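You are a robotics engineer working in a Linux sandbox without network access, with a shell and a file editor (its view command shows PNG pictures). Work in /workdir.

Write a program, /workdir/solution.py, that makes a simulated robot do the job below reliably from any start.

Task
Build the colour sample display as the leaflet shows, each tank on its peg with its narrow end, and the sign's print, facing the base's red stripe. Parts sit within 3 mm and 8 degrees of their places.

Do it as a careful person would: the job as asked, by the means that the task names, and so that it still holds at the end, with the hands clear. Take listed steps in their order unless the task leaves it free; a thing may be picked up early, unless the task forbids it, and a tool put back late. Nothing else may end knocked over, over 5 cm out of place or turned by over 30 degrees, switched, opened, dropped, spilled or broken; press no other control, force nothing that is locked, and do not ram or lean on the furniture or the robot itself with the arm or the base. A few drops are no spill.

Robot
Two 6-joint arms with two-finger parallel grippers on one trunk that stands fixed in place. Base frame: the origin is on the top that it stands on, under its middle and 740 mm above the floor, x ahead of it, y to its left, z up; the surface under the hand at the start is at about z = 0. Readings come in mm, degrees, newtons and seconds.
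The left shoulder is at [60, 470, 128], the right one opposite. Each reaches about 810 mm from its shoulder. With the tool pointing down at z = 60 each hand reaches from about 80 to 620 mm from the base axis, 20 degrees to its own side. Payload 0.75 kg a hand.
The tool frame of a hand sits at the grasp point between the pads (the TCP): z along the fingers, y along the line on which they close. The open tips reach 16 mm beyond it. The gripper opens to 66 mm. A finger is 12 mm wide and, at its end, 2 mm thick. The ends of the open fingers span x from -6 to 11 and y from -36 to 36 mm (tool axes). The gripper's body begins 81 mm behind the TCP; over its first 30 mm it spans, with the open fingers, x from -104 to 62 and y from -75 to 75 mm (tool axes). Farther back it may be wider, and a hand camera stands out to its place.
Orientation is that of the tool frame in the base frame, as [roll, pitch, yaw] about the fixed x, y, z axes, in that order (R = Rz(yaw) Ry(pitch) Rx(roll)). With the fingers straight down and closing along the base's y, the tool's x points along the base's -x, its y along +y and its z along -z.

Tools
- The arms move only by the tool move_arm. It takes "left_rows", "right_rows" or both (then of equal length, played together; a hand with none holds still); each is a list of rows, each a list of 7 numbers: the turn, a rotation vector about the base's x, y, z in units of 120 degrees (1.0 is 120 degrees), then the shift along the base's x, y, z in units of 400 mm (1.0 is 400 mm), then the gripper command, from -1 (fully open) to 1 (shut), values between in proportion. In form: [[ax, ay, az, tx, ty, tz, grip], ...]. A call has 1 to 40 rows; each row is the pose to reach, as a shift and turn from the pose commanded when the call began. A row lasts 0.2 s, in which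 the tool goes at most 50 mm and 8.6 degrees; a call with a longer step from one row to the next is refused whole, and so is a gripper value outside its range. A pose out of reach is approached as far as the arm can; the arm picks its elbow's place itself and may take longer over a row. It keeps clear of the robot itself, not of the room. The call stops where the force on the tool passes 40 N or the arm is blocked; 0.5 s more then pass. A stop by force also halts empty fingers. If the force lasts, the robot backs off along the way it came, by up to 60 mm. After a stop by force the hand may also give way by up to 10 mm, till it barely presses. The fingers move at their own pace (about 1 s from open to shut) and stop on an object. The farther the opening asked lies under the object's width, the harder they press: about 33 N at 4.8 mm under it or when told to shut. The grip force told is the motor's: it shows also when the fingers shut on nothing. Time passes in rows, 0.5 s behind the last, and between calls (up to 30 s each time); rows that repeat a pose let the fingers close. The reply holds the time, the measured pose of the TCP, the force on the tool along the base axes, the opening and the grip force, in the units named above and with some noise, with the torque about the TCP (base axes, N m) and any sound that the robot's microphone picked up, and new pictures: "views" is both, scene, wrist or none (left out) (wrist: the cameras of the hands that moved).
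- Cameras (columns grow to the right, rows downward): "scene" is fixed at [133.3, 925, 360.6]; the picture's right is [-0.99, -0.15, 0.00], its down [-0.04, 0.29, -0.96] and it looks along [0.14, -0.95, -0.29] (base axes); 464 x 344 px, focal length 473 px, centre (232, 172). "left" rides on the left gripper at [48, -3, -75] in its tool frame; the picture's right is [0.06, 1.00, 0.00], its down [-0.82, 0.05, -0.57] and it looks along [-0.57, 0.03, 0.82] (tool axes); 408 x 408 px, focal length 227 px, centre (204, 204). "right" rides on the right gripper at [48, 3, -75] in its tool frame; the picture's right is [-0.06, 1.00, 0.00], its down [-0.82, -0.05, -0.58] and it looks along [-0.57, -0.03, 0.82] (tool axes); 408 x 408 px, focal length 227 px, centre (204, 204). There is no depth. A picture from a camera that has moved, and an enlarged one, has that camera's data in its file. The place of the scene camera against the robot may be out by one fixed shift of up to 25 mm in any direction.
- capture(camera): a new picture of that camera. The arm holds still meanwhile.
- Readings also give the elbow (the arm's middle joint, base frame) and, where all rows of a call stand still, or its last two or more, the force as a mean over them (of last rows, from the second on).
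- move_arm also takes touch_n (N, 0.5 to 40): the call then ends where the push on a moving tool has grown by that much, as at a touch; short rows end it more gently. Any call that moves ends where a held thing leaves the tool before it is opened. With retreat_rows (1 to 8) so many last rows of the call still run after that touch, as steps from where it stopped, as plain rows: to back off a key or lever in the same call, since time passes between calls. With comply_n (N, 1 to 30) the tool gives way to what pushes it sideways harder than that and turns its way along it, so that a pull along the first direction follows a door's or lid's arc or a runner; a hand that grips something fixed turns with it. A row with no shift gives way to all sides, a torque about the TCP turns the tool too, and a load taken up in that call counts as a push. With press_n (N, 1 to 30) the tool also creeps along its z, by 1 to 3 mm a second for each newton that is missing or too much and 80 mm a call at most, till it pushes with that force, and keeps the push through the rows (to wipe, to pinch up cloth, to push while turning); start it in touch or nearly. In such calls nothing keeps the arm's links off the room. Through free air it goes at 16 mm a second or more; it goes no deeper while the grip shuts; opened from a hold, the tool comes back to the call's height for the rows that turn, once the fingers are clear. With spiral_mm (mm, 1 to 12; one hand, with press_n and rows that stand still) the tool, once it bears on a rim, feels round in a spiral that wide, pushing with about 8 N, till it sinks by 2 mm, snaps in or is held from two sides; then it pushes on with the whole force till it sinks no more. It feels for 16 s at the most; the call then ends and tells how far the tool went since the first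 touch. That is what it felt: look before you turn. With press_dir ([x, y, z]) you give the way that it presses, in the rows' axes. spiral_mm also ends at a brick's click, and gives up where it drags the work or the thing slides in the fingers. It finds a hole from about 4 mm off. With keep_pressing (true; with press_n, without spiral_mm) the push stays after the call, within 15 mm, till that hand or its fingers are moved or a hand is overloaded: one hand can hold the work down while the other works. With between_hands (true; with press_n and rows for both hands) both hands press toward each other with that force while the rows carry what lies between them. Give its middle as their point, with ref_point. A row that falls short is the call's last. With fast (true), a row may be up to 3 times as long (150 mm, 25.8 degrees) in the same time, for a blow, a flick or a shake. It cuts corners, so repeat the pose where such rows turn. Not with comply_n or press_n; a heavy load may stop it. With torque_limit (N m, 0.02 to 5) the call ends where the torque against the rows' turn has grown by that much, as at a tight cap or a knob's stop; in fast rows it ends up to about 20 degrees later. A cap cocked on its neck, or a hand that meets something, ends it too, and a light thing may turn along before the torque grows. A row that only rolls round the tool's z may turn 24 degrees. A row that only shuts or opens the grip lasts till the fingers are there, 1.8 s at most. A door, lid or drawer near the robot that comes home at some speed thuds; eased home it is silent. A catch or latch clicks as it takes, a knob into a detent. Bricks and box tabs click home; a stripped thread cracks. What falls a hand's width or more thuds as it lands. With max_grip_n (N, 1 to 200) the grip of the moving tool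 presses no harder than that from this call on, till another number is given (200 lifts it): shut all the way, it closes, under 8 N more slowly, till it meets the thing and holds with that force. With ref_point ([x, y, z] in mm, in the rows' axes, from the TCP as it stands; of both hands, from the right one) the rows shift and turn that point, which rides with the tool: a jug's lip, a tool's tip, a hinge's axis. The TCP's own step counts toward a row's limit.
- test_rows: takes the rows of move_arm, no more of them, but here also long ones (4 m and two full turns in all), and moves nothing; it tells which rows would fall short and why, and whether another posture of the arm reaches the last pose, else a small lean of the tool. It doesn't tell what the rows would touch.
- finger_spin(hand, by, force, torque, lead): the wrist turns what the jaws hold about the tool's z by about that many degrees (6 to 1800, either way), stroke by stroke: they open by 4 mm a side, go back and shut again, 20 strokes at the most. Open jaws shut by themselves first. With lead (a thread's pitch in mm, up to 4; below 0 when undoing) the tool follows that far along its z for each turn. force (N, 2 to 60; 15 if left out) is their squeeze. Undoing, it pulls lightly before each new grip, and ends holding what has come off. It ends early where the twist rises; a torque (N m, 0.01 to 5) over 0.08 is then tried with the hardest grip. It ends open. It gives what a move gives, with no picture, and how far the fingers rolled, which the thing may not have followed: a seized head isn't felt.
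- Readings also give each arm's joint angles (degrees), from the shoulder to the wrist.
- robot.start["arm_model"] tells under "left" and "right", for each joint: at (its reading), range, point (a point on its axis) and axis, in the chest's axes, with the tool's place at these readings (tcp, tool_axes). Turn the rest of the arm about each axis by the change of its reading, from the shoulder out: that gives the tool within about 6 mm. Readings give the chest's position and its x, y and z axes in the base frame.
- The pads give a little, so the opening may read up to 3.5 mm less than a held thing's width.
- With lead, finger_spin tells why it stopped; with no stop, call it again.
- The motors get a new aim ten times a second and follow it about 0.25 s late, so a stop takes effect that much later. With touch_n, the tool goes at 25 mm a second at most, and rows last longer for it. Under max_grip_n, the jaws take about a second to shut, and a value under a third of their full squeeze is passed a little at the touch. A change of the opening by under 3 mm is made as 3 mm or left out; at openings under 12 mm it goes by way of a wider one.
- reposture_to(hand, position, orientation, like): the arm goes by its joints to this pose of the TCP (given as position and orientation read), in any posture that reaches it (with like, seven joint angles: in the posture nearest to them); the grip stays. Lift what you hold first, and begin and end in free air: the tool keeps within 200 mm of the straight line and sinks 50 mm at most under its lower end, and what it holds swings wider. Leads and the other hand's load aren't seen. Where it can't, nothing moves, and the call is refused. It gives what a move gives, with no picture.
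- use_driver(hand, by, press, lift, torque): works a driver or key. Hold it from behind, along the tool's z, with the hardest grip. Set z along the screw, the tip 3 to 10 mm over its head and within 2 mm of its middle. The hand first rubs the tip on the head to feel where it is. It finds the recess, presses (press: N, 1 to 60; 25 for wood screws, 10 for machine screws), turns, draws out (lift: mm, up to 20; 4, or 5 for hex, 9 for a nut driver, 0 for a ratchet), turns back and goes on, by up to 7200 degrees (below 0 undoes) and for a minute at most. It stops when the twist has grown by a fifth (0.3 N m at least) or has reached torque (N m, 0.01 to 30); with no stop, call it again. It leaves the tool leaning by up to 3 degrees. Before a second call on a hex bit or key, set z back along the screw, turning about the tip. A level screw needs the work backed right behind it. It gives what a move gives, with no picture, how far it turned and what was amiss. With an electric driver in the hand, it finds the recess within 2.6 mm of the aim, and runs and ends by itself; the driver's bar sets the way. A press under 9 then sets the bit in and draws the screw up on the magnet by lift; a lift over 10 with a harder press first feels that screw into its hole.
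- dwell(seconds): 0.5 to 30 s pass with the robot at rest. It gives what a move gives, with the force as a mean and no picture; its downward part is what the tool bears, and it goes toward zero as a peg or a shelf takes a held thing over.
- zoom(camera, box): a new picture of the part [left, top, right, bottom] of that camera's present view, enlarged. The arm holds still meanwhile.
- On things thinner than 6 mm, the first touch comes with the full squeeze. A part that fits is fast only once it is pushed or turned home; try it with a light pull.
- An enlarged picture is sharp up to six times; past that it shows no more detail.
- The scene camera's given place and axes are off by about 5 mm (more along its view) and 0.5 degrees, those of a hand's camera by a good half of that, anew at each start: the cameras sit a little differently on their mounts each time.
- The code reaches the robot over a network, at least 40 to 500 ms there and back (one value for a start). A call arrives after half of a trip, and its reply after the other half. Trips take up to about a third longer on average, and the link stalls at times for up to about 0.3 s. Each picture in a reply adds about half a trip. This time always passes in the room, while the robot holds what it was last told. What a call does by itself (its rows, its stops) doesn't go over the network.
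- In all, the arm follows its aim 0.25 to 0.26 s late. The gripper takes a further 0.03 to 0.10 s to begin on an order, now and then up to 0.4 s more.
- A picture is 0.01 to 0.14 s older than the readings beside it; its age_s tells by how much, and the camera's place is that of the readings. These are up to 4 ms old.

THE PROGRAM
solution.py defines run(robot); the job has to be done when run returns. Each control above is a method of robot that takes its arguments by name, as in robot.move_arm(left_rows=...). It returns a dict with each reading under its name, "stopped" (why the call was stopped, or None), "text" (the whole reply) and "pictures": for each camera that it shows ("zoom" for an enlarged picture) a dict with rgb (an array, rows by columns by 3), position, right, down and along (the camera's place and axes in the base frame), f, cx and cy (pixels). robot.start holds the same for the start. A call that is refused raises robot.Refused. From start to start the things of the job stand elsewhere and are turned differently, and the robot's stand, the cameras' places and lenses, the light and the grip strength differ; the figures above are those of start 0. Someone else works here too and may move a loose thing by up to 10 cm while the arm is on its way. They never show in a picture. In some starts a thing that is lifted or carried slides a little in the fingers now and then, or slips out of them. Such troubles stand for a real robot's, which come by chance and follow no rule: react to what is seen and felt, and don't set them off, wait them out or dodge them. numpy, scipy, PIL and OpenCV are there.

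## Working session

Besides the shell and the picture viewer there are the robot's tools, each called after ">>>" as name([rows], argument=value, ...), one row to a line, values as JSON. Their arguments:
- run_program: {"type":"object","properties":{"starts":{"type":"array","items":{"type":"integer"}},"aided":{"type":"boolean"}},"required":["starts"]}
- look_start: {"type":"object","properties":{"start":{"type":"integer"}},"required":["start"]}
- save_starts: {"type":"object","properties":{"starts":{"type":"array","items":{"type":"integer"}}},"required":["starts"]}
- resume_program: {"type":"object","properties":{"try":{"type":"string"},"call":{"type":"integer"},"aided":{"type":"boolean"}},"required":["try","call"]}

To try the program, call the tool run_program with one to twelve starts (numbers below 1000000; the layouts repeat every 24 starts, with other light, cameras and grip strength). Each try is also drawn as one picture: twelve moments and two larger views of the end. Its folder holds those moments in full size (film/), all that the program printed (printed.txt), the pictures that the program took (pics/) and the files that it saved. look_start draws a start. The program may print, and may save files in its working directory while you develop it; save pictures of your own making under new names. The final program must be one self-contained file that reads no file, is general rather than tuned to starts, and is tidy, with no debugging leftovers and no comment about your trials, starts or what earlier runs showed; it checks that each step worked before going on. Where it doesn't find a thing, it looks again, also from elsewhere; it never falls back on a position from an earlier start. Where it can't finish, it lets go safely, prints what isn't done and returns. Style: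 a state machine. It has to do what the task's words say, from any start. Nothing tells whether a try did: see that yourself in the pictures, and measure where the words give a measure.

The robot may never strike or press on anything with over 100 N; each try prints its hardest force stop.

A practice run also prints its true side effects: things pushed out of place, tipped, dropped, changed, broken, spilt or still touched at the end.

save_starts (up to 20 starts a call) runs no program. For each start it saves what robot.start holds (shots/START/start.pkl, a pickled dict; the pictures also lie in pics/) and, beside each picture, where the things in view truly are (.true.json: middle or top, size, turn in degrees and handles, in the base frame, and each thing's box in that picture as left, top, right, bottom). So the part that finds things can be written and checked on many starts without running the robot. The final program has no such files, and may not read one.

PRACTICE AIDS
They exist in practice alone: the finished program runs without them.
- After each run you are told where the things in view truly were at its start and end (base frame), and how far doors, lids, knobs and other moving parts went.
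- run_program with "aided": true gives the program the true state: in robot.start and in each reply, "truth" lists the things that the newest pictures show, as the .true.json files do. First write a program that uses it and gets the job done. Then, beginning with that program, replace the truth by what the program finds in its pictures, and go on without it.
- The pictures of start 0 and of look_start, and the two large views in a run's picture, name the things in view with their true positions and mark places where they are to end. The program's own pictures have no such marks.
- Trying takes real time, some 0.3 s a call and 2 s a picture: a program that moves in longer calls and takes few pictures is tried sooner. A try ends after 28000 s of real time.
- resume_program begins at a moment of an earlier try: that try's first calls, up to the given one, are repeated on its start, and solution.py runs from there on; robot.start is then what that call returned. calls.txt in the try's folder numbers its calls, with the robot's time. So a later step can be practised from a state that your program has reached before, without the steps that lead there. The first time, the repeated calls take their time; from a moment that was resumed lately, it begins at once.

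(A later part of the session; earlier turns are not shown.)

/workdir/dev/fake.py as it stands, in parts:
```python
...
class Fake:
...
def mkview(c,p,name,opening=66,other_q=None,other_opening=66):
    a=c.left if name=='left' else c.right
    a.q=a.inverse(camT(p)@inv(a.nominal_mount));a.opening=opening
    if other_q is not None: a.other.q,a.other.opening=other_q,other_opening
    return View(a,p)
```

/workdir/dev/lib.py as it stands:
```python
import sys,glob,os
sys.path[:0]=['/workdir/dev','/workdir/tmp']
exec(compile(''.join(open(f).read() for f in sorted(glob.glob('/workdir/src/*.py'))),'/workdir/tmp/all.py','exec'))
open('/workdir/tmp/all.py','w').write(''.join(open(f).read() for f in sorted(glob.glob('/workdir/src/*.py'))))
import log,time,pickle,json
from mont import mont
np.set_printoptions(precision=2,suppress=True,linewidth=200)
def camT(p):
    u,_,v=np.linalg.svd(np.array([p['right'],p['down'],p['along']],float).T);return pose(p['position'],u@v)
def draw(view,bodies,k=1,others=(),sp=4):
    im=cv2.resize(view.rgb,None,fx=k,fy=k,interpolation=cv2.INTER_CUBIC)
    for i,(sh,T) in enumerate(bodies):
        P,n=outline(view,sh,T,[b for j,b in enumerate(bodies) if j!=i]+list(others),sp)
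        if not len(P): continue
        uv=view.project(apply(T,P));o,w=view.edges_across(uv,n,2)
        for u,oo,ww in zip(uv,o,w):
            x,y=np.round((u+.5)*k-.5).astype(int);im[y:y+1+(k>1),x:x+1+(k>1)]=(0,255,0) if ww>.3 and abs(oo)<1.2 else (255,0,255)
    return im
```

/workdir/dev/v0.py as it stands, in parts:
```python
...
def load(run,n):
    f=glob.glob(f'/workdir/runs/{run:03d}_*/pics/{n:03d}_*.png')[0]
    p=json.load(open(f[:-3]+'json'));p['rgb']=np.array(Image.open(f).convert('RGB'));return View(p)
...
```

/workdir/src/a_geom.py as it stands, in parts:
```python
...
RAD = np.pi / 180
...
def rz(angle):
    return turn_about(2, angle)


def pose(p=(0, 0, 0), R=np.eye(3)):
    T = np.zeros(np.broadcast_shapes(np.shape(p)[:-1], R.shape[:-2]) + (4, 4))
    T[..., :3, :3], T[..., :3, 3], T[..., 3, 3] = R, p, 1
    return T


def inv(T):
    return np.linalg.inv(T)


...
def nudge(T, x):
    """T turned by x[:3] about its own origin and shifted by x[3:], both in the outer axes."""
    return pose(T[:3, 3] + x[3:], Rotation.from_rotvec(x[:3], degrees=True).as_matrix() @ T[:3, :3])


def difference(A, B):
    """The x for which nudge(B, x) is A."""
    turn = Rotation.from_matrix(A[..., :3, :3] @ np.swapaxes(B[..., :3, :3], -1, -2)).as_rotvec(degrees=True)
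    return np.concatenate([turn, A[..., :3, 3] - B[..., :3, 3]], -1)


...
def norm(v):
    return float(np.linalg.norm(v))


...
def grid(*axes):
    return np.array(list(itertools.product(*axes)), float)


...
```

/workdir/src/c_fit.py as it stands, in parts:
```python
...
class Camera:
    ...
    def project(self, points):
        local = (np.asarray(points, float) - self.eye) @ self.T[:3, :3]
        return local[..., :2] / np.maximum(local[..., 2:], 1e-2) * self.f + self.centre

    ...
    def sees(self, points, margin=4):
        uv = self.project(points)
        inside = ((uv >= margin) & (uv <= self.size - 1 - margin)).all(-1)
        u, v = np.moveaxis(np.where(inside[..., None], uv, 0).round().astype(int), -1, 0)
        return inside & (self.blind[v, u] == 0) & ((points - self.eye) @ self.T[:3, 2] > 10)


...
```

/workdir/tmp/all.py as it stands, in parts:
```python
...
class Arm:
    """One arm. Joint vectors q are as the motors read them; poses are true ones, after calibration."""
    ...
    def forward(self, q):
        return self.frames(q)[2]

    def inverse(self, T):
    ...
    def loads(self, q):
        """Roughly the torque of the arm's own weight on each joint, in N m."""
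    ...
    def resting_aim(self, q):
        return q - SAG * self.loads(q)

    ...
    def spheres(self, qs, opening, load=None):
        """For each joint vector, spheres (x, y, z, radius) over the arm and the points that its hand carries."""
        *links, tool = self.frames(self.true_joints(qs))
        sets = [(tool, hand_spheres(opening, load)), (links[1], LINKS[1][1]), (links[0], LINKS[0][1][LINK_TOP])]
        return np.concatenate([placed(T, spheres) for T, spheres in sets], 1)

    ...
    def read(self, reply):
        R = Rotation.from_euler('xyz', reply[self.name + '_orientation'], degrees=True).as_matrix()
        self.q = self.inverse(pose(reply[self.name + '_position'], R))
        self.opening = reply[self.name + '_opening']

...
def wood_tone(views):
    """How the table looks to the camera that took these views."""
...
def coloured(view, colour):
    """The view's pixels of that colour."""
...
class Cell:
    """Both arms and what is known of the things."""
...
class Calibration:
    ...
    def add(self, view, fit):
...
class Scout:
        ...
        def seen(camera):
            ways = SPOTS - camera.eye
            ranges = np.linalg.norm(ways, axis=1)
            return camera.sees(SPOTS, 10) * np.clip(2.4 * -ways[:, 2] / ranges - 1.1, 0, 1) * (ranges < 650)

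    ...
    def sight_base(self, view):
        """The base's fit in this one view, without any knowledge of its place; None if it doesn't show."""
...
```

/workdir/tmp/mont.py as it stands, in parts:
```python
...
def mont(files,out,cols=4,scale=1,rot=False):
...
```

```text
right (0.98, array([-0.03, -0.06, -0.09, -5.28,  1.39,  2.78]))
right (0.98, array([-0.37, -0.04,  0.18, -0.44, -1.01, -2.96]))
right (0.96, array([ 0.2 , -0.26, -0.09,  1.11,  0.19,  1.88]))
right (0.93, array([-0.03, -0.29, -0.  ,  0.71,  0.61,  0.04]))
right (0.98, array([-0.16,  0.03, -0.09, -0.51, -0.41, -0.97]))
right (0.97, array([-0.09,  0.03,  0.04,  0.27,  0.33,  0.18]))
right (0.98, array([-0.07, -0.05,  0.01,  0.08, -0.16,  0.54]))
cal 16.870678954 [ 0.18 -0.13 -0.08  1.77  1.32 -6.53 -1.31 -0.31  0.44  2.93 -1.08 -0.81  0.04  0.03  0.19  0.01]
[246.88   5.72  20.36] 163.22172258539848

start 21: the program crashed; ended at 89 s after 40 calls; force stops 0; side effects: none; picture: runs/012_start21/film.png
truly, at the start (base frame, mm): black display base middle [377.0, 57.0, 10.0], turned 84.0 degrees; stepped side panel middle [351.0, 377.0, 64.0], turned -92.0 degrees; stepped side panel middle [353.0, 422.0, 64.0], turned -92.0 degrees; pegged shelf middle [341.0, 257.0, 23.0], turned 2.0 degrees; pegged shelf middle [342.0, -166.0, 23.0], turned 2.0 degrees; orange sample tank middle [358.0, -413.0, 13.0], turned -82.0 degrees; yellow sample tank middle [530.0, -351.0, 13.0], turned 114.0 degrees; green sample tank middle [97.0, -326.0, 13.0], turned 3.0 degrees; blue sample tank middle [243.0, -418.0, 13.0], turned 0.0 degrees; purple sample tank middle [351.0, -310.0, 13.0], turned 48.0 degrees; black sample tank middle [116.0, -75.0, 13.0], turned -20.0 degrees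; white sample tank middle [180.0, -61.0, 13.0], turned 177.0 degrees; teal header sign middle [340.0, 333.0, 40.0], turned -2.0 degrees; shelf rest middle [342.0, -166.0, 8.0], turned 2.0 degrees; sample display leaflet middle [621.0, 8.0, 133.0], turned -90.0 degrees; slotted rack middle [342.0, 378.0, 9.0], turned -92.0 degrees
truly, at the end (base frame, mm): black display base middle [377.0, 57.0, 10.0], turned 84.0 degrees; stepped side panel middle [351.0, 377.0, 64.0], turned -92.0 degrees; stepped side panel middle [353.0, 422.0, 64.0], turned -92.0 degrees; pegged shelf middle [341.0, 257.0, 23.0], turned 2.0 degrees; pegged shelf middle [342.0, -166.0, 23.0], turned 2.0 degrees; red sample tank middle [128.0, -252.0, 13.0], turned -84.0 degrees; orange sample tank middle [358.0, -413.0, 13.0], turned -82.0 degrees; yellow sample tank middle [530.0, -351.0, 13.0], turned 114.0 degrees; green sample tank middle [97.0, -326.0, 13.0], turned 3.0 degrees; blue sample tank middle [243.0, -418.0, 13.0], turned 0.0 degrees; purple sample tank middle [351.0, -310.0, 13.0], turned 48.0 degrees; black sample tank middle [116.0, -75.0, 13.0], turned -20.0 degrees; white sample tank middle [180.0, -61.0, 13.0], turned 177.0 degrees; teal header sign middle [340.0, 333.0, 40.0], turned -2.0 degrees; teal vinyl stripe middle [352.0, 536.0, 70.0], turned -180.0 degrees; short black film piece middle [330.0, 612.0, 70.0], turned -180.0 degrees
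survey 3.0037325750000003
[(180, 0), (153, 1), (118, 2), (127, 4)]
left (0.94, array([-0.68,  0.16, -0.5 , -0.19, -4.55, -0.38]))
left (0.8, array([ 0.08, -0.59,  0.23,  2.24,  0.44, -0.44]))
left (0.82, array([ 0.01,  0.04,  0.06,  0.54,  1.09, -0.47]))
left (0.92, array([-0.09, -0.  ,  0.12,  0.62,  0.99, -0.11]))
left (0.86, array([-0.07,  0.01,  0.03,  0.58,  0.09,  0.3 ]))
left (0.92, array([-0.04, -0.02, -0.01,  0.14, -0.23, -0.11]))
left (0.93, array([-0.04, -0.12,  0.  , -0.28, -0.24,  0.99]))
left (0.88, array([-0.09, -0.07,  0.03, -0.44, -0.46, -0.26]))
cal 12.943720609 [ 0.18 -0.08  0.01  0.76 -2.43 -1.43  0.03  0.18 -0.46 -0.56  1.61  0.51 -0.01  0.   -0.21 -0.16]
Traceback (most recent call last):
  File "solution.py", line 1249, in run
    t=time.process_time();views=s.survey(arm,6);print('survey',time.process_time()-t)
                                ~~~~~~~~^^^^^^^
  File "solution.py", line 1165, in survey
    views = [view for view in (self.explore(arm, worth) for _ in range(count)) if view is not None]
                              ^^^^^^^^^^^^^^^^^^^^^^^^^^^^^^^^^^^^^^^^^^^^^^^^
  File "solution.py", line 1165, in <genexpr>
    views = [view for view in (self.explore(arm, worth) for _ in range(count)) if view is not None]
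                               ~~~~~~~~~~~~^^^^^^^^^^^^
  File "solution.py", line 1157, in explore
    view = cell.look_from_best(arm, qs, lambda camera: seen(camera) @ worth)
  File "solution.py", line 1075, in look_from_best
    if values[k] > 0 and self.travel(arm, qs[k]):
                         ~~~~~~~~~~~^^^^^^^^^^^^
  File "solution.py", line 1042, in travel
    arm.follow(q[None])
    ~~~~~~~~~~^^^^^^^^^
  File "solution.py", line 719, in follow
    self.send(rows[first:first + MAX_ROWS])
    ~~~~~~~~~^^^^^^^^^^^^^^^^^^^^^^^^^^^^^^
  File "solution.py", line 699, in send
    raise Stopped(trouble)
<run_path>.Stopped: stopped in row 36 (right hand): the arm was blocked; the commanded pose is now the measured one

start 22: the program crashed; ended at 95 s after 37 calls; force stops 0; side effects: none; picture: runs/012_start22/film.png
truly, at the start (base frame, mm): black display base middle [276.0, 61.0, 10.0], turned 0.0 degrees; stepped side panel middle [413.0, 399.0, 64.0], turned -105.0 degrees; stepped side panel middle [425.0, 442.0, 64.0], turned -105.0 degrees; pegged shelf middle [295.0, 259.0, 23.0], turned 0.0 degrees; pegged shelf middle [339.0, -187.0, 23.0], turned -2.0 degrees; red sample tank middle [346.0, -304.0, 13.0], turned -92.0 degrees; orange sample tank middle [634.0, -213.0, 13.0], turned 125.0 degrees; yellow sample tank middle [436.0, -90.0, 13.0], turned -87.0 degrees; green sample tank middle [53.0, -203.0, 13.0], turned -44.0 degrees; blue sample tank middle [315.0, -69.0, 13.0], turned 72.0 degrees; purple sample tank middle [290.0, -428.0, 13.0], turned -148.0 degrees; black sample tank middle [143.0, -141.0, 13.0], turned 173.0 degrees; white sample tank middle [550.0, -213.0, 13.0], turned 50.0 degrees; teal header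 sign middle [392.0, 358.0, 40.0], turned -15.0 degrees; sample display leaflet middle [581.0, 52.0, 133.0], turned -90.0 degrees; slotted rack middle [404.0, 401.0, 9.0], turned -105.0 degrees
truly, at the end (base frame, mm): black display base middle [276.0, 61.0, 10.0], turned 0.0 degrees; stepped side panel middle [413.0, 399.0, 64.0], turned -105.0 degrees; stepped side panel middle [425.0, 442.0, 64.0], turned -105.0 degrees; pegged shelf middle [295.0, 259.0, 23.0], turned 0.0 degrees; pegged shelf middle [339.0, -187.0, 23.0], turned -2.0 degrees; red sample tank middle [346.0, -304.0, 13.0], turned -92.0 degrees; orange sample tank middle [634.0, -213.0, 13.0], turned 125.0 degrees; yellow sample tank middle [436.0, -90.0, 13.0], turned -87.0 degrees; green sample tank middle [53.0, -203.0, 13.0], turned -44.0 degrees; blue sample tank middle [315.0, -69.0, 13.0], turned 72.0 degrees; purple sample tank middle [290.0, -428.0, 13.0], turned -148.0 degrees; black sample tank middle [143.0, -141.0, 13.0], turned 173.0 degrees; white sample tank middle [550.0, -213.0, 13.0], turned 50.0 degrees; teal header sign middle [392.0, 358.0, 40.0], turned -15.0 degrees; teal vinyl stripe middle [352.0, 536.0, 70.0], turned -180.0 degrees; short black film piece middle [330.0, 612.0, 70.0], turned -180.0 degrees
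survey 2.6141993159999997
[(186, 0), (77, 1), (78, 2), (184, 3), (122, 5)]
left (0.91, array([-0.64,  0.19,  0.37,  4.56, -2.98,  1.75]))
left (0.89, array([-0.1 ,  0.21,  0.22,  3.59,  1.57, -1.17]))
left (0.84, array([-0.07,  0.34, -0.12,  0.16,  0.14, -0.2 ]))
left (0.81, array([-0.14,  0.14,  0.05,  0.06,  0.38, -0.76]))
left (0.88, array([-0.07, -0.01, -0.07,  0.13,  0.46,  0.18]))
left (0.86, array([-0.12,  0.1 , -0.06,  0.1 , -0.8 , -0.03]))
left (0.9, array([-0.03, -0.01,  0.06,  0.01,  0.13, -0.4 ]))
left (0.85, array([-0.06,  0.14,  0.  ,  0.04,  0.3 , -0.01]))
cal 14.748711895 [ 0.16 -0.08  0.02 -0.43  0.17 -1.73  0.12  0.04 -0.13 -4.3   0.39 -0.27  0.01 -0.02  0.16  0.07]
Traceback (most recent call last):
  File "solution.py", line 1249, in run
    t=time.process_time();views=s.survey(arm,6);print('survey',time.process_time()-t)
                                ~~~~~~~~^^^^^^^
  File "solution.py", line 1165, in survey
    views = [view for view in (self.explore(arm, worth) for _ in range(count)) if view is not None]
                              ^^^^^^^^^^^^^^^^^^^^^^^^^^^^^^^^^^^^^^^^^^^^^^^^
  File "solution.py", line 1165, in <genexpr>
    views = [view for view in (self.explore(arm, worth) for _ in range(count)) if view is not None]
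                               ~~~~~~~~~~~~^^^^^^^^^^^^
  File "solution.py", line 1157, in explore
    view = cell.look_from_best(arm, qs, lambda camera: seen(camera) @ worth)
  File "solution.py", line 1075, in look_from_best
    if values[k] > 0 and self.travel(arm, qs[k]):
                         ~~~~~~~~~~~^^^^^^^^^^^^
  File "solution.py", line 1042, in travel
    arm.follow(q[None])
    ~~~~~~~~~~^^^^^^^^^
  File "solution.py", line 719, in follow
    self.send(rows[first:first + MAX_ROWS])
    ~~~~~~~~~^^^^^^^^^^^^^^^^^^^^^^^^^^^^^^
  File "solution.py", line 699, in send
    raise Stopped(trouble)
<run_path>.Stopped: stopped in row 10 (right hand): the arm was blocked (upper arm on something outside); the commanded pose is now the measured one

start 23: the program ran to its end; ended at 164 s after 71 calls; force stops 0; side effects: none; picture: runs/012_start23/film.png
truly, at the start (base frame, mm): black display base middle [326.0, -53.0, 10.0], turned -89.0 degrees; stepped side panel middle [359.0, 308.0, 64.0], turned -87.0 degrees; stepped side panel middle [356.0, 353.0, 64.0], turned -87.0 degrees; pegged shelf middle [285.0, 183.0, 22.0], turned 18.0 degrees; pegged shelf middle [353.0, -259.0, 23.0], turned 2.0 degrees; red sample tank middle [271.0, -575.0, 13.0], turned -16.0 degrees; orange sample tank middle [330.0, -429.0, 13.0], turned 21.0 degrees; yellow sample tank middle [452.0, -111.0, 13.0], turned -166.0 degrees; green sample tank middle [80.0, -266.0, 13.0], turned -51.0 degrees; blue sample tank middle [456.0, -438.0, 13.0], turned 176.0 degrees; purple sample tank middle [549.0, -473.0, 13.0], turned 78.0 degrees; black sample tank middle [486.0, -334.0, 13.0], turned 60.0 degrees; white sample tank middle [453.0, -570.0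, 13.0], turned -132.0 degrees; teal header sign middle [352.0, 262.0, 40.0], turned 3.0 degrees; teal vinyl stripe middle [402.0, 436.0, 70.0], turned -180.0 degrees; short black film piece middle [380.0, 512.0, 70.0], turned -180.0 degrees
truly, at the end (base frame, mm): black display base middle [326.0, -53.0, 10.0], turned -89.0 degrees; stepped side panel middle [359.0, 308.0, 64.0], turned -87.0 degrees; stepped side panel middle [356.0, 353.0, 64.0], turned -87.0 degrees; pegged shelf middle [285.0, 183.0, 22.0], turned 18.0 degrees; pegged shelf middle [353.0, -259.0, 23.0], turned 2.0 degrees; red sample tank middle [271.0, -575.0, 13.0], turned -16.0 degrees; orange sample tank middle [330.0, -429.0, 13.0], turned 21.0 degrees; yellow sample tank middle [452.0, -111.0, 13.0], turned -166.0 degrees; green sample tank middle [80.0, -266.0, 13.0], turned -51.0 degrees; blue sample tank middle [456.0, -438.0, 13.0], turned 176.0 degrees; purple sample tank middle [549.0, -473.0, 13.0], turned 78.0 degrees; black sample tank middle [486.0, -334.0, 13.0], turned 60.0 degrees; white sample tank middle [453.0, -570.0, 13.0], turned -132.0 degrees; teal header sign middle [352.0, 262.0, 40.0], turned 3.0 degrees; short black film piece middle [380.0, 512.0, 70.0], turned -180.0 degrees; teal vinyl stripe middle [402.0, 436.0, 70.0], turned -180.0 degrees
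survey 2.617255654
[(203, 0), (119, 1), (109, 2), (197, 3), (84, 5)]
left (0.92, array([-0.43,  0.49,  2.09, 11.99, -6.77,  5.32]))
left (0.96, array([ -0.33,   0.29,  -1.03,  -5.68, -10.24,   3.96]))
left (0.92, array([-0.23, -0.01, -0.05, -0.04, -0.84,  1.05]))
left (0.94, array([-0.06, -0.05,  0.02, -1.01, -0.53, -0.04]))
left (0.91, array([ 0.08, -0.06,  0.02, -0.19, -0.09, -0.38]))
left (0.96, array([-0.09, -0.08,  0.09,  1.23,  0.3 , -0.55]))
left (0.97, array([-0.04, -0.02,  0.04, -0.46, -0.02, -0.19]))
left (0.84, array([-0.02,  0.05,  0.06,  0.16, -0.21,  0.08]))
cal 13.747473825 [-0.18  0.03  0.15  4.54 -1.46 -5.66  0.01 -0.05 -0.35  0.63 -3.25 -1.95 -0.01  0.03  0.01 -0.11]
survey 2.8231379410000006
right (0.96, array([ 8.66,  1.15, -4.17, 11.24, 36.96, 56.48]))
right (0.94, array([ 0.74,  0.39,  1.05, -7.88,  4.16, -2.1 ]))
right (0.91, array([ 0.53,  0.36,  0.38, -3.62,  5.79,  0.83]))
right (0.93, array([-0.07,  0.08, -0.14,  1.02, -0.42,  0.49]))
right (0.95, array([ 0.75, -0.31, -0.46, -0.73, -0.62,  0.84]))
right (0.97, array([ 0.28,  0.09,  0.18, -0.93, -0.49, -1.77]))
right (0.97, array([ 0.04,  0.08,  0.  ,  0.16, -0.65, -1.32]))
right (0.97, array([ 0.07,  0.06, -0.07,  0.13, -0.9 , -0.91]))
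right (0.98, array([ 0.1 ,  0.07,  0.06, -0.65,  0.84, -0.65]))
cal 17.379669010999997 [-0.12 -0.19  0.07  1.68 -2.38  0.01  1.89  0.55 -0.1  -8.63  1.37  0.36 -0.01 -0.22  0.24  0.53]
[327.42 -62.9   18.86] -90.37290669560603
```

```bash
cd /workdir && cat > tmp/q.py <<'E'
import sys;sys.path.insert(0,'dev')
from fake import *
for s in (13,17,22,18,19,21):
    L=log.read(f'12_{s}');f=Fake(s);a=Arm(f,'right');M=[(k,r) for n,k,r in L if n=='move_arm']
    a.read(M[-2][1]);q0=a.q;T0=a.forward(a.resting_aim(a.q));a.read(M[-1][1]);k,r=M[-1];rows=np.array(k['right_rows'])
    qs=[a.inverse(nudge(T0,x[:6]*([120]*3+[400]*3))) for x in rows]
    print(s,r['stopped'][:70],len(rows),'\n  from',q0.round(),'at',a.q.round(),'read',np.round(r['right_joint angles']),'goal',qs[-1].round(),'elbow',np.round(r['right_elbow']),'F',r['right_wrist_force'])
print(f.start['arm_model']['right']['range'])
E
python3 tmp/q.py; python3 - <<'E'
import sys,glob;sys.path.insert(0,'/workdir/tmp')
from mont import mont
fs=[sorted(glob.glob(f'/workdir/runs/012_start{s}/film/*'))[-3] for s in (13,17,18,21)];print(sorted(glob.glob('/workdir/runs/012_start13/film/*'))[-4:])
mont(fs,'/workdir/tmp/m.png',4,.8)
E
```

```text
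13 stopped in row 9 (right hand): the arm was blocked (upper arm on somet 10 
  from [  0. -25. 110.  -0.  95.   0.] at [ 26. -32.  98.  21.  96.  88.] read [ 26. -32.   0.  98.  22.  96.  88.] goal [ 36. -36.  95.  26.  96. 102.] elbow [ -38. -518.  414.] F [7.1, -3.7, 5.9]
17 stopped in row 9 (right hand): the arm was blocked (upper arm on somet 10 
  from [ 49.   2.  73.  -0. 106.  49.] at [ 40. -25.  90.  19.  99.  89.] read [ 40. -25.   0.  90.  19.  99.  89.] goal [ 37. -35.  95.  25.  96. 103.] elbow [   5. -516.  425.] F [-0.2, -2.4, -5.2]
22 stopped in row 10 (right hand): the arm was blocked (upper arm on some 10 
  from [ 50.   6.  73.   0. 102.  49.] at [ 41. -25.  90.  19.  98.  91.] read [ 41. -25.   0.  90.  19.  98.  91.] goal [ 36. -36.  95.  25.  96. 102.] elbow [   6. -516.  426.] F [-2.7, -3.0, -7.4]
18 stopped in row 18 (right hand): the arm was blocked; the commanded pos 19 
  from [22. 16. 53. 30. 89. 79.] at [-24.   5.  70.  34.  87. 146.] read [-24.   5.   0.  70.  34.  87. 146.] goal [-45.   1.  74.  33.  86. 159.] elbow [ 140. -505.  421.] F [-7.4, 4.4, -6.1]
19 stopped in row 8 (right hand): the arm was blocked; the commanded pose 14 
  from [  16.  -34.   92.   49.  119. -124.] at [ 60. -33. 114.   2.  87. -98.] read [ 60. -33.   0. 114.   2.  87. -98.] goal [105. -32. 136. -47.  53. -73.] elbow [   3. -568.  412.] F [-2.6, -0.2, -5.0]
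21 stopped in row 36 (right hand): the arm was blocked; the commanded pos 40 
  from [  48.  -13.   94.  -21.  106. -105.] at [ -6.   3.  63.  16. 101. 102.] read [ -6.   3.   0.  63.  16. 101. 102.] goal [-26.   6.  56.  21. 101. 143.] elbow [ 134. -478.  425.] F [5.3, 0.4, 5.6]
[[-175.0, 175.0], [-104.0, 70.0], [0.0, 0.0], [2.0, 178.0], [-175.0, 175.0], [-105.0, 126.0], [-175.0, 175.0]]
['/workdir/runs/012_start13/film/08_60s.png', '/workdir/runs/012_start13/film/09_66s.png', '/workdir/runs/012_start13/film/10_75s.png', '/workdir/runs/012_start13/film/11_78s.png']
```

View /workdir/tmp/m.png

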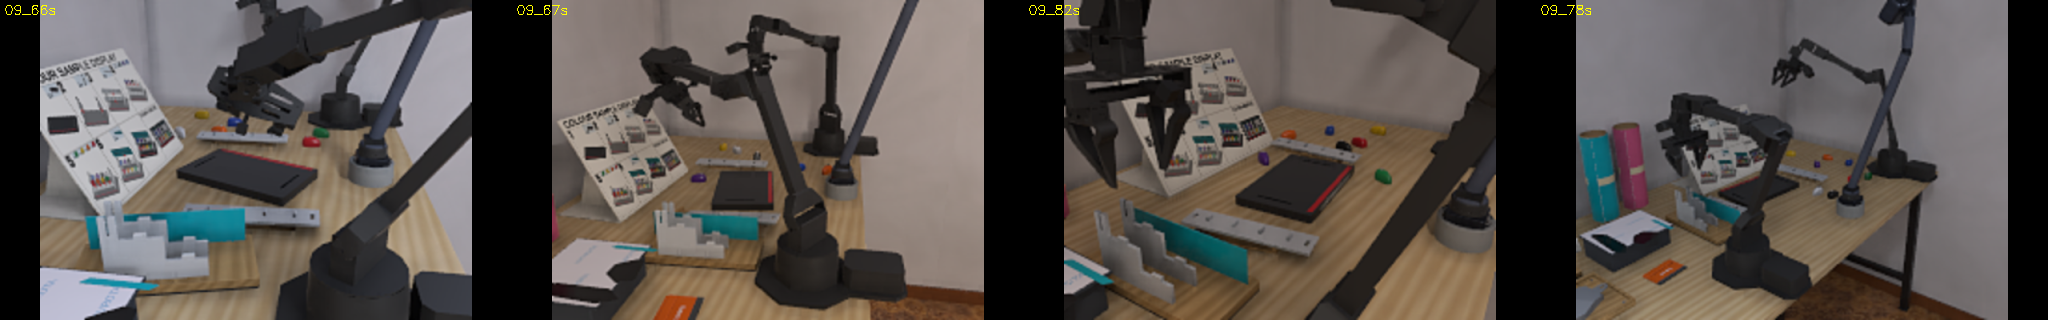

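```bash
cd /workdir && cat >> dev/fake.py <<'E'
def truth(L,which=0):
    """every thing listed in the log (first sighting of each)"""
    out={}
    for n,k,r in L:
        tr=r.get('truth') or []
        for t in (tr['things'] if isinstance(tr,dict) else tr):
            key=t['name']+str(np.round(np.array(t['centre'])/8))
            out.setdefault(key,t)
    return list(out.values())
def views_of(L,c):
    V=[];p=None
    for n,k,r in L:
        if n in('capture','zoom'): p=list(r['pictures'].values())[0];tr=r.get('truth')
        if n=='note' and k[0]=='view':
            v=mkview(c,p,k[1],k[3],k[4],k[5]);v.truth=tr;v.file=p['file'];V.append(v)
    return V
E
cat > tmp/q.py <<'E'
import sys;sys.path.insert(0,'dev')
from fake import *
for s in range(12,24):
    L=log.read(f'12_{s}');f=Fake(s);c=Cell(f);cal=[k for n,k,r in L if n=='note' and k[0]=='cal']
    if cal: c.left.errors,c.right.errors=cal[0][1:3]
    V=views_of(L,c);out=''
    for a in c.arms:
        vs=[v for v in V if v.arm is a]
        if vs: a.wood=wood_tone(vs[:6])
    if cal:
        def prof(P):
            w=np.zeros(len(P));n=w+1e-6
            for v in V:
                ok=v.sees(P)&(np.linalg.norm(P-v.eye,axis=1)<700);u,vv=v.project(P[ok]).round().astype(int).T;w[ok]+=coloured(v,'wood')[vv,u];n[ok]+=1
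            return w,n
        ys=np.arange(-800,-480,5);w,n=prof(grid(ys,np.arange(150,700,20),[0])[:,[1,0,2]]);r=w.reshape(len(ys),-1).sum(1)/n.reshape(len(ys),-1).sum(1);out+=f' yedge {ys[(r>.5).argmax()]}'
        xs=np.arange(900,600,-5);w,n=prof(grid(xs,np.arange(-540,-280,20),[0]));r=w.reshape(len(xs),-1).sum(1)/n.reshape(len(xs),-1).sum(1);out+=f' xedge {xs[(r>.5).argmax()]}'
        xs=np.arange(-200,100,5);w,n=prof(grid(xs,np.arange(-350,350,20),[0]));r=w.reshape(len(xs),-1).sum(1)/n.reshape(len(xs),-1).sum(1);out+=f' near {xs[(r>.5).argmax()]}'
    else:
        r=[r for n,k,r in L if n=='move_arm'][-1];a=c.right;a.read(r);sp=a.spheres(a.q[None],66)[0];k=(sp[:,1]-sp[:,3]).argmin();out+=f' contact {sp[k]} -> {sp[k,1]-sp[k,3]:.0f}'
    print(s,[t['centre'] for t in truth(L) if 'vinyl stripe' in t['name']],out)
print(sorted({t['name'] for t in truth(L)}))
for t in truth(L):
    if any(w in t['name'] for w in('roll','block','tray','leaflet','film')): print(t['name'],t['centre'],t['size'],t['yaw'])
E
python3 tmp/q.py
```

```text
12 [[402.0, 486.0, 70.0]]  yedge -635 xedge 790 near -200
13 [[352.0, 536.0, 70.0]]  contact [ -73.68 -535.6   379.26   54.  ] -> -590
14 [[402.0, 486.0, 70.0]]  yedge -640 xedge 780 near -200
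15 [[402.0, 486.0, 70.0]]  yedge -625 xedge 780 near -200
16 [[402.0, 486.0, 70.0]]  yedge -630 xedge 790 near -200
17 [[402.0, 536.0, 70.0]]  contact [ -28.56 -544.26  396.57   54.  ] -> -598
18 [[402.0, 486.0, 70.0]]  contact [ 398.83 -627.03  501.03   38.4 ] -> -665
19 [[402.0, 486.0, 70.0]]  contact [ -16.57 -602.28  377.06   54.  ] -> -656
20 [[402.0, 486.0, 70.0]]  yedge -640 xedge 785 near -200
21 [[352.0, 536.0, 70.0]]  contact [ 406.54 -579.08  443.91   30.  ] -> -609
22 [[352.0, 536.0, 70.0]]  contact [ -26.99 -544.42  397.02   54.  ] -> -598
23 [[402.0, 436.0, 70.0]]  yedge -685 xedge 770 near -200
['black display base', 'black sample tank', 'blue sample tank', 'green sample tank', 'orange sample tank', 'pegged shelf', 'pink vinyl roll', 'purple sample tank', 'red sample tank', 'shelf rest', 'short black film piece', 'slotted rack', 'stepped side panel', 'teal header sign', 'teal vinyl stripe', 'white sample tank', 'yellow sample tank']
short black film piece [380.0, 512.0, 70.0] [61.0, 81.0, 0.0] -180.0
pink vinyl roll [711.0, 323.0, 153.0] [90.0, 99.0, 305.0] -120.0
```

```bash
cd /workdir && cat > dev/c1.py <<'E'
from fake import *
D={}
for s in range(12,24):
    L=log.read(f'12_{s}');f=Fake(s);c=Cell(f);sc=Scout(c);V=views_of(L,c);b=[t for t in truth(L) if 'base' in t['name']][0]
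    B=pose(np.add(b['centre'],[0,0,10]),rz(b['yaw']));cal=[k for n,k,r in L if n=='note' and k[0]=='cal']
    prev={};P=[];last={}
    for n,k,r in L:
        if n=='move_arm':
            for a in c.arms:
                if a.name+'_rows' in k: q0=last.get(a.name,a.q);a.read(r);last[a.name]=a.q;prev[a.name]=a.q-q0
        if n=='note' and k[0]=='view': P.append(prev.get(k[1],np.zeros(6)))
    for a in c.arms:
        vs=[(v,p) for v,p in zip(V,P) if v.arm is a]
        if len(vs)<12: continue
        a.wood=wood_tone([v for v,p in vs[:6]]);S=[]
        for v,p in vs:
            ft=sc.sight_base(v)
            if ft is not None and ft.quality>.75: S.append(dict(q=v.q,seen=inv(v.T)@ft.T,cov=ft.covariance,d=p))
        D[s,a.name]=(B,S)
pickle.dump(D,open('tmp/c1.pkl','wb'));print({k:len(v[1]) for k,v in D.items()})
E
python3 dev/c1.py; cat > dev/c2.py <<'E'
from fake import *
D=pickle.load(open('tmp/c1.pkl','rb'))
def fit(key,extra,show=False):
    B,S=D[key];a=Arm(Fake(key[0]),key[1]);q=np.array([o['q'] for o in S]);seen=np.array([o['seen'] for o in S]);d=np.array([o['d'] for o in S])
    W=np.array([np.linalg.cholesky(np.linalg.inv(o['cov']+np.diag([.04]*3+[.2]*3)**2)).T for o in S]);ld=a.loads(q)
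    sc=np.r_[[.4]*3,[3]*3,[4]*6,0,.15,.3,.6,.6,0,np.zeros(36),.02,.02,.3,.3,.3,.1]
    for e in extra:
        k={'back':0,'lsign':1,'gain':2,'root':3,'sin':4,'cos':5}[e];sc[18+6*k:24+6*k]={'back':.5,'lsign':1,'gain':.03,'root':[1,1,1,3,3,3],'sin':2,'cos':2}[e]
    use=sc>0
    def res(z,raw=False):
        x=np.zeros(len(sc));x[use]=z*sc[use];E=x[18:54].reshape(6,6)
        qq=q+x[6:12]+x[12:18]*(ld-[0,8,4,0,0,0])+E[0]*np.clip(d/.5,-1,1)+E[1]*np.tanh(ld/.05)*[0,0,0,1,1,0]+E[2]*(q-[30,0,90,0,90,0])+E[4]*np.sin(q*RAD)+E[5]*np.cos(q*RAD)
        C=nudge(pose(a.shoulder),E[3])@inv(pose(a.shoulder))@a.forward(qq)@nudge(a.nominal_mount,x[:6]);m=difference(C@seen,nudge(B,x[54:]))
        return (m,x) if raw else np.r_[np.einsum('nij,nj->ni',W,m).ravel(),z]
    r=least_squares(res,np.zeros(use.sum()),loss='soft_l1',f_scale=2);m,x=res(r.x,True)
    return r.cost,x,m,len(S),.5*np.linalg.slogdet(r.jac.T@r.jac)[1]
for key in D:
    c0,x,m,n,o0=fit(key,[]);out=[]
    for e in('back','lsign','gain','root','sin','cos'):
        c1,x1,_,_,o1=fit(key,[e]);out.append(f'{e} {c0+o0-c1-o1:.0f}')
    print(key,n,'cost %.0f'%c0,'|',' '.join(out),'| off',x[6:12].round(1),'flex',x[13:17].round(2))
E
python3 dev/c2.py
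```

```text
{(12, 'left'): 12, (12, 'right'): 9, (13, 'left'): 13, (14, 'left'): 14, (14, 'right'): 5, (15, 'left'): 10, (15, 'right'): 7, (16, 'left'): 12, (16, 'right'): 11, (17, 'left'): 12, (18, 'left'): 10, (19, 'left'): 9, (20, 'left'): 11, (20, 'right'): 6, (21, 'left'): 12, (22, 'left'): 7, (23, 'left'): 13, (23, 'right'): 6}
(12, 'left') 12 cost 61 | back -12 lsign -4 gain -5 root 18 sin -6 cos -10 | off [-0.3  0.   0.2  1.7 -0.7  3.8] flex [-0.02  0.02 -0.29 -0.35]
(12, 'right') 9 cost 40 | back -10 lsign -6 gain -12 root 12 sin -9 cos -9 | off [-0.2 -0.2  0.   1.9 -0.7  2.6] flex [ 0.03 -0.11  0.01 -0.03]
(13, 'left') 13 cost 152 | back -8 lsign -6 gain -7 root 4 sin -6 cos -14 | off [-1.1 -0.1  0.   1.4  1.6  2.5] flex [ 0.02  0.07 -0.09 -0.15]
(14, 'left') 14 cost 53 | back -16 lsign -6 gain -16 root 0 sin -16 cos -16 | off [-0.8 -0.2  0.3  1.9  0.2  2.6] flex [ 0.01 -0.06 -0.44 -0.24]
(14, 'right') 5 cost 6 | back -10 lsign -3 gain -11 root -2 sin -7 cos -9 | off [-0.  -0.1  0.1 -0.2 -0.  -1.4] flex [ 0.03  0.29  0.07 -0.37]
(15, 'left') 10 cost 49 | back -2 lsign -6 gain -14 root 4 sin -12 cos -10 | off [-0.4 -0.3 -0.1 -0.7  2.2 -1.3] flex [-0.01  0.11 -0.01 -0.43]
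(15, 'right') 7 cost 22 | back -13 lsign -3 gain -13 root 1 sin -10 cos -11 | off [ 2.4  0.5 -0.6 -5.9 -1.1 -2.7] flex [-0.05  0.3  -0.13 -0.87]
(16, 'left') 12 cost 33 | back -16 lsign -6 gain -15 root 6 sin -11 cos -14 | off [-0.8 -0.2  0.5  2.3 -0.5  1.5] flex [ 0.02  0.04 -0.29 -0.34]
(16, 'right') 11 cost 5733 | back -16 lsign -37 gain 66 root 59 sin 41 cos -63 | off [ 0.2 -0.2  0.3  1.9 -2.6 -0.1] flex [ 0.08 -0.14  0.5   0.14]
(17, 'left') 12 cost 195 | back -6 lsign 1 gain -13 root 7 sin -12 cos -9 | off [-1.3 -0.4 -0.1  2.3  2.2 -0.4] flex [ 0.   -0.2   0.08 -0.02]
(18, 'left') 10 cost 70 | back -6 lsign 9 gain -14 root 7 sin -4 cos -5 | off [ 1.   0.5 -0.9 -3.4  1.5  1. ] flex [-0.04  0.1   0.01 -0.14]
(19, 'left') 9 cost 58 | back -7 lsign -3 gain 4 root 10 sin 3 cos 6 | off [-0.5 -0.6  0.5  3.4 -1.4  1.2] flex [ 0.07  0.27 -0.23 -0.08]
(20, 'left') 11 cost 164 | back -1 lsign 7 gain -12 root 4 sin -5 cos -9 | off [-0.7  0.5  0.1  3.1 -0.8  2.2] flex [ 0.1   0.06  0.03 -0.1 ]
(20, 'right') 6 cost 16 | back -8 lsign -5 gain -13 root -2 sin -10 cos -11 | off [-0.7 -0.4  0.5  2.9 -1.1 -0.4] flex [ 0.05  0.19  0.13 -0.22]
(21, 'left') 12 cost 49 | back -14 lsign -6 gain -12 root 5 sin -14 cos -11 | off [-0.1  0.3 -0.7 -0.6  1.7  0.6] flex [-0.03  0.1  -0.25 -0.37]
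(22, 'left') 7 cost 26 | back -11 lsign -4 gain -12 root 1 sin -10 cos -9 | off [ 1.4 -0.  -0.5 -4.2  0.5 -0.2] flex [-0.05  0.03  0.13  0.16]
(23, 'left') 13 cost 125 | back -5 lsign -5 gain 3 root 42 sin 9 cos 5 | off [ 1.1 -0.3 -0.   0.7 -3.2 -2.3] flex [-0.   -0.06  0.29 -0.06]
(23, 'right') 6 cost 39 | back -1 lsign 7 gain 1 root 8 sin 1 cos 2 | off [ 2.6  1.5 -1.9 -8.7  2.   0.4] flex [-0.19  0.15 -0.7  -0.6 ]
```

```bash
cd /workdir && sed -i '/^for key in D:/,$d' dev/c2.py && cat > tmp/q.py <<'E'
import sys;sys.path.insert(0,'dev')
from c2 import *
for key in D:
    if key==(16,'right'): continue
    c,x,m,n,o=fit(key,['root'])
    print(key,n,'cost %.0f'%c,'root',x[36:42].round(1),'off',x[6:12].round(1),'flex',x[13:17].round(2),'mnt',x[:6].round(1),'med',np.median(abs(m),0).round(2))
E
python3 tmp/q.py
```

```text
(12, 'left') 12 cost 34 root [-0.  -0.4  0.  -2.6  3.   2.4] off [-0.4  0.3 -0.   1.8 -0.8  3.9] flex [-0.04  0.06 -0.07 -0.13] mnt [ 0.2  0.1 -0.   1.2 -0.   1.8] med [0.23 0.34 0.06 0.25 0.4  0.58]
(12, 'right') 9 cost 18 root [ 0.2  0.5 -0.  -2.  -2.7  1. ] off [-0.4 -0.  -0.3  1.8 -0.7  2.2] flex [ 0.01 -0.07 -0.04 -0.05] mnt [-0.  -0.   0.   1.3  0.6 -2.7] med [0.14 0.33 0.04 0.09 0.24 0.43]
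(13, 'left') 13 cost 140 root [-0.1 -0.3  0.   2.5  0.1  1.8] off [-0.7  0.3  0.   1.5  1.6  2.5] flex [0.02 0.01 0.19 0.06] mnt [-0.1 -0.1 -0.   0.9  0.7 -0.3] med [0.18 0.23 0.14 0.37 0.35 0.39]
(14, 'left') 14 cost 45 root [-0.2  0.1  0.   2.7  2.2  2.2] off [-0.5 -0.1  0.4  1.9  0.1  2.5] flex [ 0.01 -0.04 -0.14 -0.03] mnt [ 0.2  0.2 -0.  -0.3 -0.9  0.4] med [0.24 0.19 0.09 0.39 0.53 0.72]
(14, 'right') 5 cost 4 root [ 0.1 -0.3 -0.  -3.3 -0.1 -0.5] off [-0.3  0.2 -0.2 -0.1 -0.1 -1.3] flex [ 0.    0.27  0.14 -0.24] mnt [-0.3  0.2 -0.   4.4 -0.6 -1.3] med [0.16 0.1  0.06 0.04 0.06 0.21]
(15, 'left') 10 cost 37 root [-0.   0.   0.   3.7  1.   3.9] off [-0.  -0.   0.  -0.7  2.1 -1.3] flex [ 0.    0.09  0.28 -0.26] mnt [ 0.1 -0.   0.   0.1 -0.4  2.3] med [0.12 0.11 0.04 0.51 0.29 0.19]
(15, 'right') 7 cost 15 root [-0.4  0.6  0.1  0.   3.3  2.8] off [ 2.1 -0.5  0.2 -6.  -1.3 -2.5] flex [ 0.02  0.23  0.13 -0.41] mnt [-0.6  0.2 -0.   2.3  0.2 -1.7] med [0.12 0.16 0.04 0.16 0.43 0.45]
(16, 'left') 12 cost 19 root [-0.1 -0.3  0.  -0.1  2.6  4. ] off [-0.7  0.2  0.3  2.4 -0.7  1.6] flex [-0.01  0.01  0.01  0.  ] mnt [ 0.3  0.1 -0.  -2.6  0.6  0.3] med [0.14 0.09 0.14 0.2  0.24 0.5 ]
(17, 'left') 12 cost 181 root [0.8 0.7 0.  6.2 0.9 0.6] off [-0.7 -1.3 -0.1  2.4  2.3 -0.5] flex [ 0.02 -0.11 -0.27 -0.31] mnt [-0.1  0.   0.   1.5  0.2  0.4] med [0.13 0.61 0.1  0.4  0.43 0.81]
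(18, 'left') 10 cost 55 root [ 0.3 -0.2 -0.1  1.8  0.2  2.2] off [ 1.1  0.4 -0.9 -3.4  1.5  1.3] flex [-0.04  0.21  0.09 -0.2 ] mnt [ 0.2  0.2 -0.  -0.8  0.3  0.1] med [0.11 0.16 0.14 0.52 0.3  0.69]
(19, 'left') 9 cost 40 root [-0.1 -0.7  0.  -1.6  5.2  0.8] off [-0.5 -0.1 -0.   3.6 -1.4  1.4] flex [ 0.01  0.14 -0.12  0.08] mnt [-0.  -0.  -0.  -0.7  0.6  1.2] med [0.23 0.27 0.1  0.3  0.29 0.63]
(20, 'left') 11 cost 153 root [-0.5 -0.5  0.  -1.2  2.5  0.6] off [-0.7  0.9 -0.1  3.2 -1.   2.4] flex [0.07 0.04 0.36 0.16] mnt [ 0.1 -0.2  0.   0.1 -2.9  2.7] med [0.1  0.21 0.11 0.3  0.6  0.53]
(20, 'right') 6 cost 12 root [ 0.2 -0.1 -0.  -2.1 -2.1  0. ] off [-0.8 -0.1  0.2  2.9 -1.  -0.3] flex [ 0.01  0.09  0.23 -0.13] mnt [ 0.1 -0.  -0.   1.3  0.5 -4.8] med [0.1  0.04 0.09 0.21 0.15 0.17]
(21, 'left') 12 cost 35 root [ 0.2  0.1  0.   0.5 -0.7  3.5] off [-0.   0.4 -0.7 -0.6  1.6  0.6] flex [-0.03  0.07 -0.1  -0.24] mnt [ 0.2 -0.1  0.   0.8 -2.8 -0.7] med [0.14 0.11 0.05 0.37 0.36 0.54]
(22, 'left') 7 cost 18 root [ 0.3 -0.3 -0.1 -0.2 -1.9 -0.4] off [ 1.3  0.1 -0.4 -4.2  0.5 -0.1] flex [-0.01  0.1   0.06  0.04] mnt [ 0.1 -0.2  0.   0.7 -0.4 -1.8] med [0.31 0.51 0.23 0.56 0.26 0.26]
(23, 'left') 13 cost 74 root [  0.    0.4   0.  -10.4   1.6   0.9] off [-0.  -0.3 -0.3  0.6 -3.2 -2.3] flex [-0.01 -0.07  0.02 -0.01] mnt [-0.2  0.   0.   4.4 -1.5 -6.3] med [0.08 0.09 0.08 0.41 0.36 0.65]
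(23, 'right') 6 cost 26 root [ 1.3 -0.4  0.2  3.9  1.9  0.3] off [ 2.6  2.6 -1.1 -8.6  1.7  0.2] flex [-0.09  0.41 -0.59 -0.74] mnt [-0.2 -0.3  0.   2.7 -2.6 -2.6] med [0.25 0.17 0.04 0.21 0.11 0.34]
```

```bash
cd /workdir && cat > tmp/q.py <<'E'
import sys;sys.path.insert(0,'dev')
from fake import *
D=pickle.load(open('tmp/c1.pkl','rb'))
def fit(key,root,scale,flex=1):
    B,S=D[key];S=[o for o in S if np.sqrt(o['cov'][0,0]+o['cov'][1,1])<.5];a=Arm(Fake(key[0]),key[1]);q=np.array([o['q'] for o in S]);seen=np.array([o['seen'] for o in S])
    W=np.array([np.linalg.cholesky(np.linalg.inv(o['cov']+np.diag([.04]*3+[.2]*3)**2)).T for o in S]);ld=a.loads(q)
    sc=np.r_[[.4]*3,[3]*3,1,.5,.5,4,2,2,flex*np.r_[0,.05,.15,.3,.3,0],root,scale,.02,.02,.3,.3,.3,.1]
    use=sc>0
    def res(z,raw=False):
        x=np.zeros(len(sc));x[use]=z*sc[use];s2=seen.copy();s2[:,:3,3]*=1+x[24]/100
        C=nudge(pose(a.shoulder),x[18:24])@inv(pose(a.shoulder))@a.forward(q+x[6:12]+x[12:18]*(ld-[0,8,4,0,0,0]))@nudge(a.nominal_mount,x[:6]);m=difference(C@s2,nudge(B,x[25:]))
        return (m,x) if raw else np.r_[np.einsum('nij,nj->ni',W,m).ravel(),z]
    r=least_squares(res,np.zeros(use.sum()),loss='soft_l1',f_scale=2);m,x=res(r.x,True)
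    return r.cost+.5*np.linalg.slogdet(r.jac.T@r.jac)[1],x,len(S)
O=np.zeros(6);tot=0
for key in D:
    if key==(16,'right'): continue
    c0=fit(key,O,0)[0];R=[fit(key,O,1),fit(key,[0,0,0,3,3,3],0),fit(key,[.4,.4,0,3,3,3],0),fit(key,[0,0,0,3,3,0],1),fit(key,[0,0,0,3,3,3],1),fit(key,[0,0,0,3,3,3],1,0)]
    e=np.array([c0-r[0] for r in R]);tot=tot+e
    print(key,R[0][2],e.round(),'scale',R[4][1][24].round(2),'root',R[4][1][21:24].round(1),'flex',R[4][1][13:17])
print(tot)
E
python3 tmp/q.py
```

```text
(12, 'left') 7 [1. 0. 4. 1. 1. 4.] scale -0.92 root [-2.9 -0.7  1.9] flex [ 0.02  0.03 -0.02 -0.1 ]
(12, 'right') 7 [-0.  4.  8.  4.  3.  4.] scale -0.16 root [-0.9 -3.2 -0.5] flex [ 0.   -0.   -0.13 -0.23]
(13, 'left') 8 [-1. -1. -1. -1. -2.  1.] scale -0.02 root [3.2 1.1 1.1] flex [ 0.01  0.02 -0.15 -0.07]
(14, 'left') 7 [-0.  2.  1.  0.  1.  4.] scale -0.18 root [2.9 3.5 2.5] flex [-0.01 -0.05 -0.19 -0.06]
(14, 'right') 1 [-0.  0. -0.  0. -0. -0.] scale -0.26 root [-1.8 -1.7 -0.9] flex [ 0.  0.  0. -0.]
(15, 'left') 8 [ 1.  6.  5.  1.  6. -1.] scale 0.55 root [3.6 1.6 3.5] flex [ 0.01 -0.06  0.18 -0.17]
(15, 'right') 1 [-0. -0. -0. -0. -0. -0.] scale 0.19 root [-1.2  1.7  0.2] flex [ 0.01 -0.    0.01 -0.  ]
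(16, 'left') 8 [-1.  4.  3. -1.  3.  7.] scale -0.41 root [-1.2  1.9  3.6] flex [-0.02 -0.07 -0.06  0.01]
(17, 'left') 6 [-1.  1.  1.  0.  0. -2.] scale -0.14 root [5.2 2.9 1.5] flex [-0.03 -0.22  0.02 -0.16]
(18, 'left') 7 [-1.  1.  1. -1.  0.  1.] scale -0.06 root [-0.  -0.7  2.2] flex [-0.01  0.23  0.16 -0.13]
(19, 'left') 4 [ 1.  2.  5.  2.  2. -1.] scale -0.58 root [-3.5  3.2  1.8] flex [ 0.06 -0.02 -0.2   0.31]
(20, 'left') 8 [0. 7. 6. 8. 7. 9.] scale -0.43 root [-1.6  3.7  0.7] flex [ 0.04  0.01 -0.06 -0.02]
(20, 'right') 6 [1. 2. 0. 2. 1. 3.] scale -0.24 root [-1.7 -2.  -0.4] flex [ 0.    0.04  0.05 -0.18]
(21, 'left') 8 [-1.  6.  4.  4.  6. 10.] scale -0.58 root [ 1.  -2.2  2.7] flex [-0.    0.06 -0.03 -0.09]
(22, 'left') 3 [-0.  1.  1.  1.  1.  1.] scale 0.46 root [-1.  -2.7  2.5] flex [-0.   -0.02  0.25  0.01]
(23, 'left') 8 [ 2. 27. 26. 29. 28. 30.] scale -0.83 root [-10.3   2.4  -0.3] flex [-0.02 -0.11  0.07  0.11]
(23, 'right') 2 [0. 2. 2. 2. 1. 1.] scale 0.28 root [-0.6  5.1  1.1] flex [-0.02 -0.    0.02  0.01]
[ 0.74 63.38 65.16 49.67 59.23 71.07]
```

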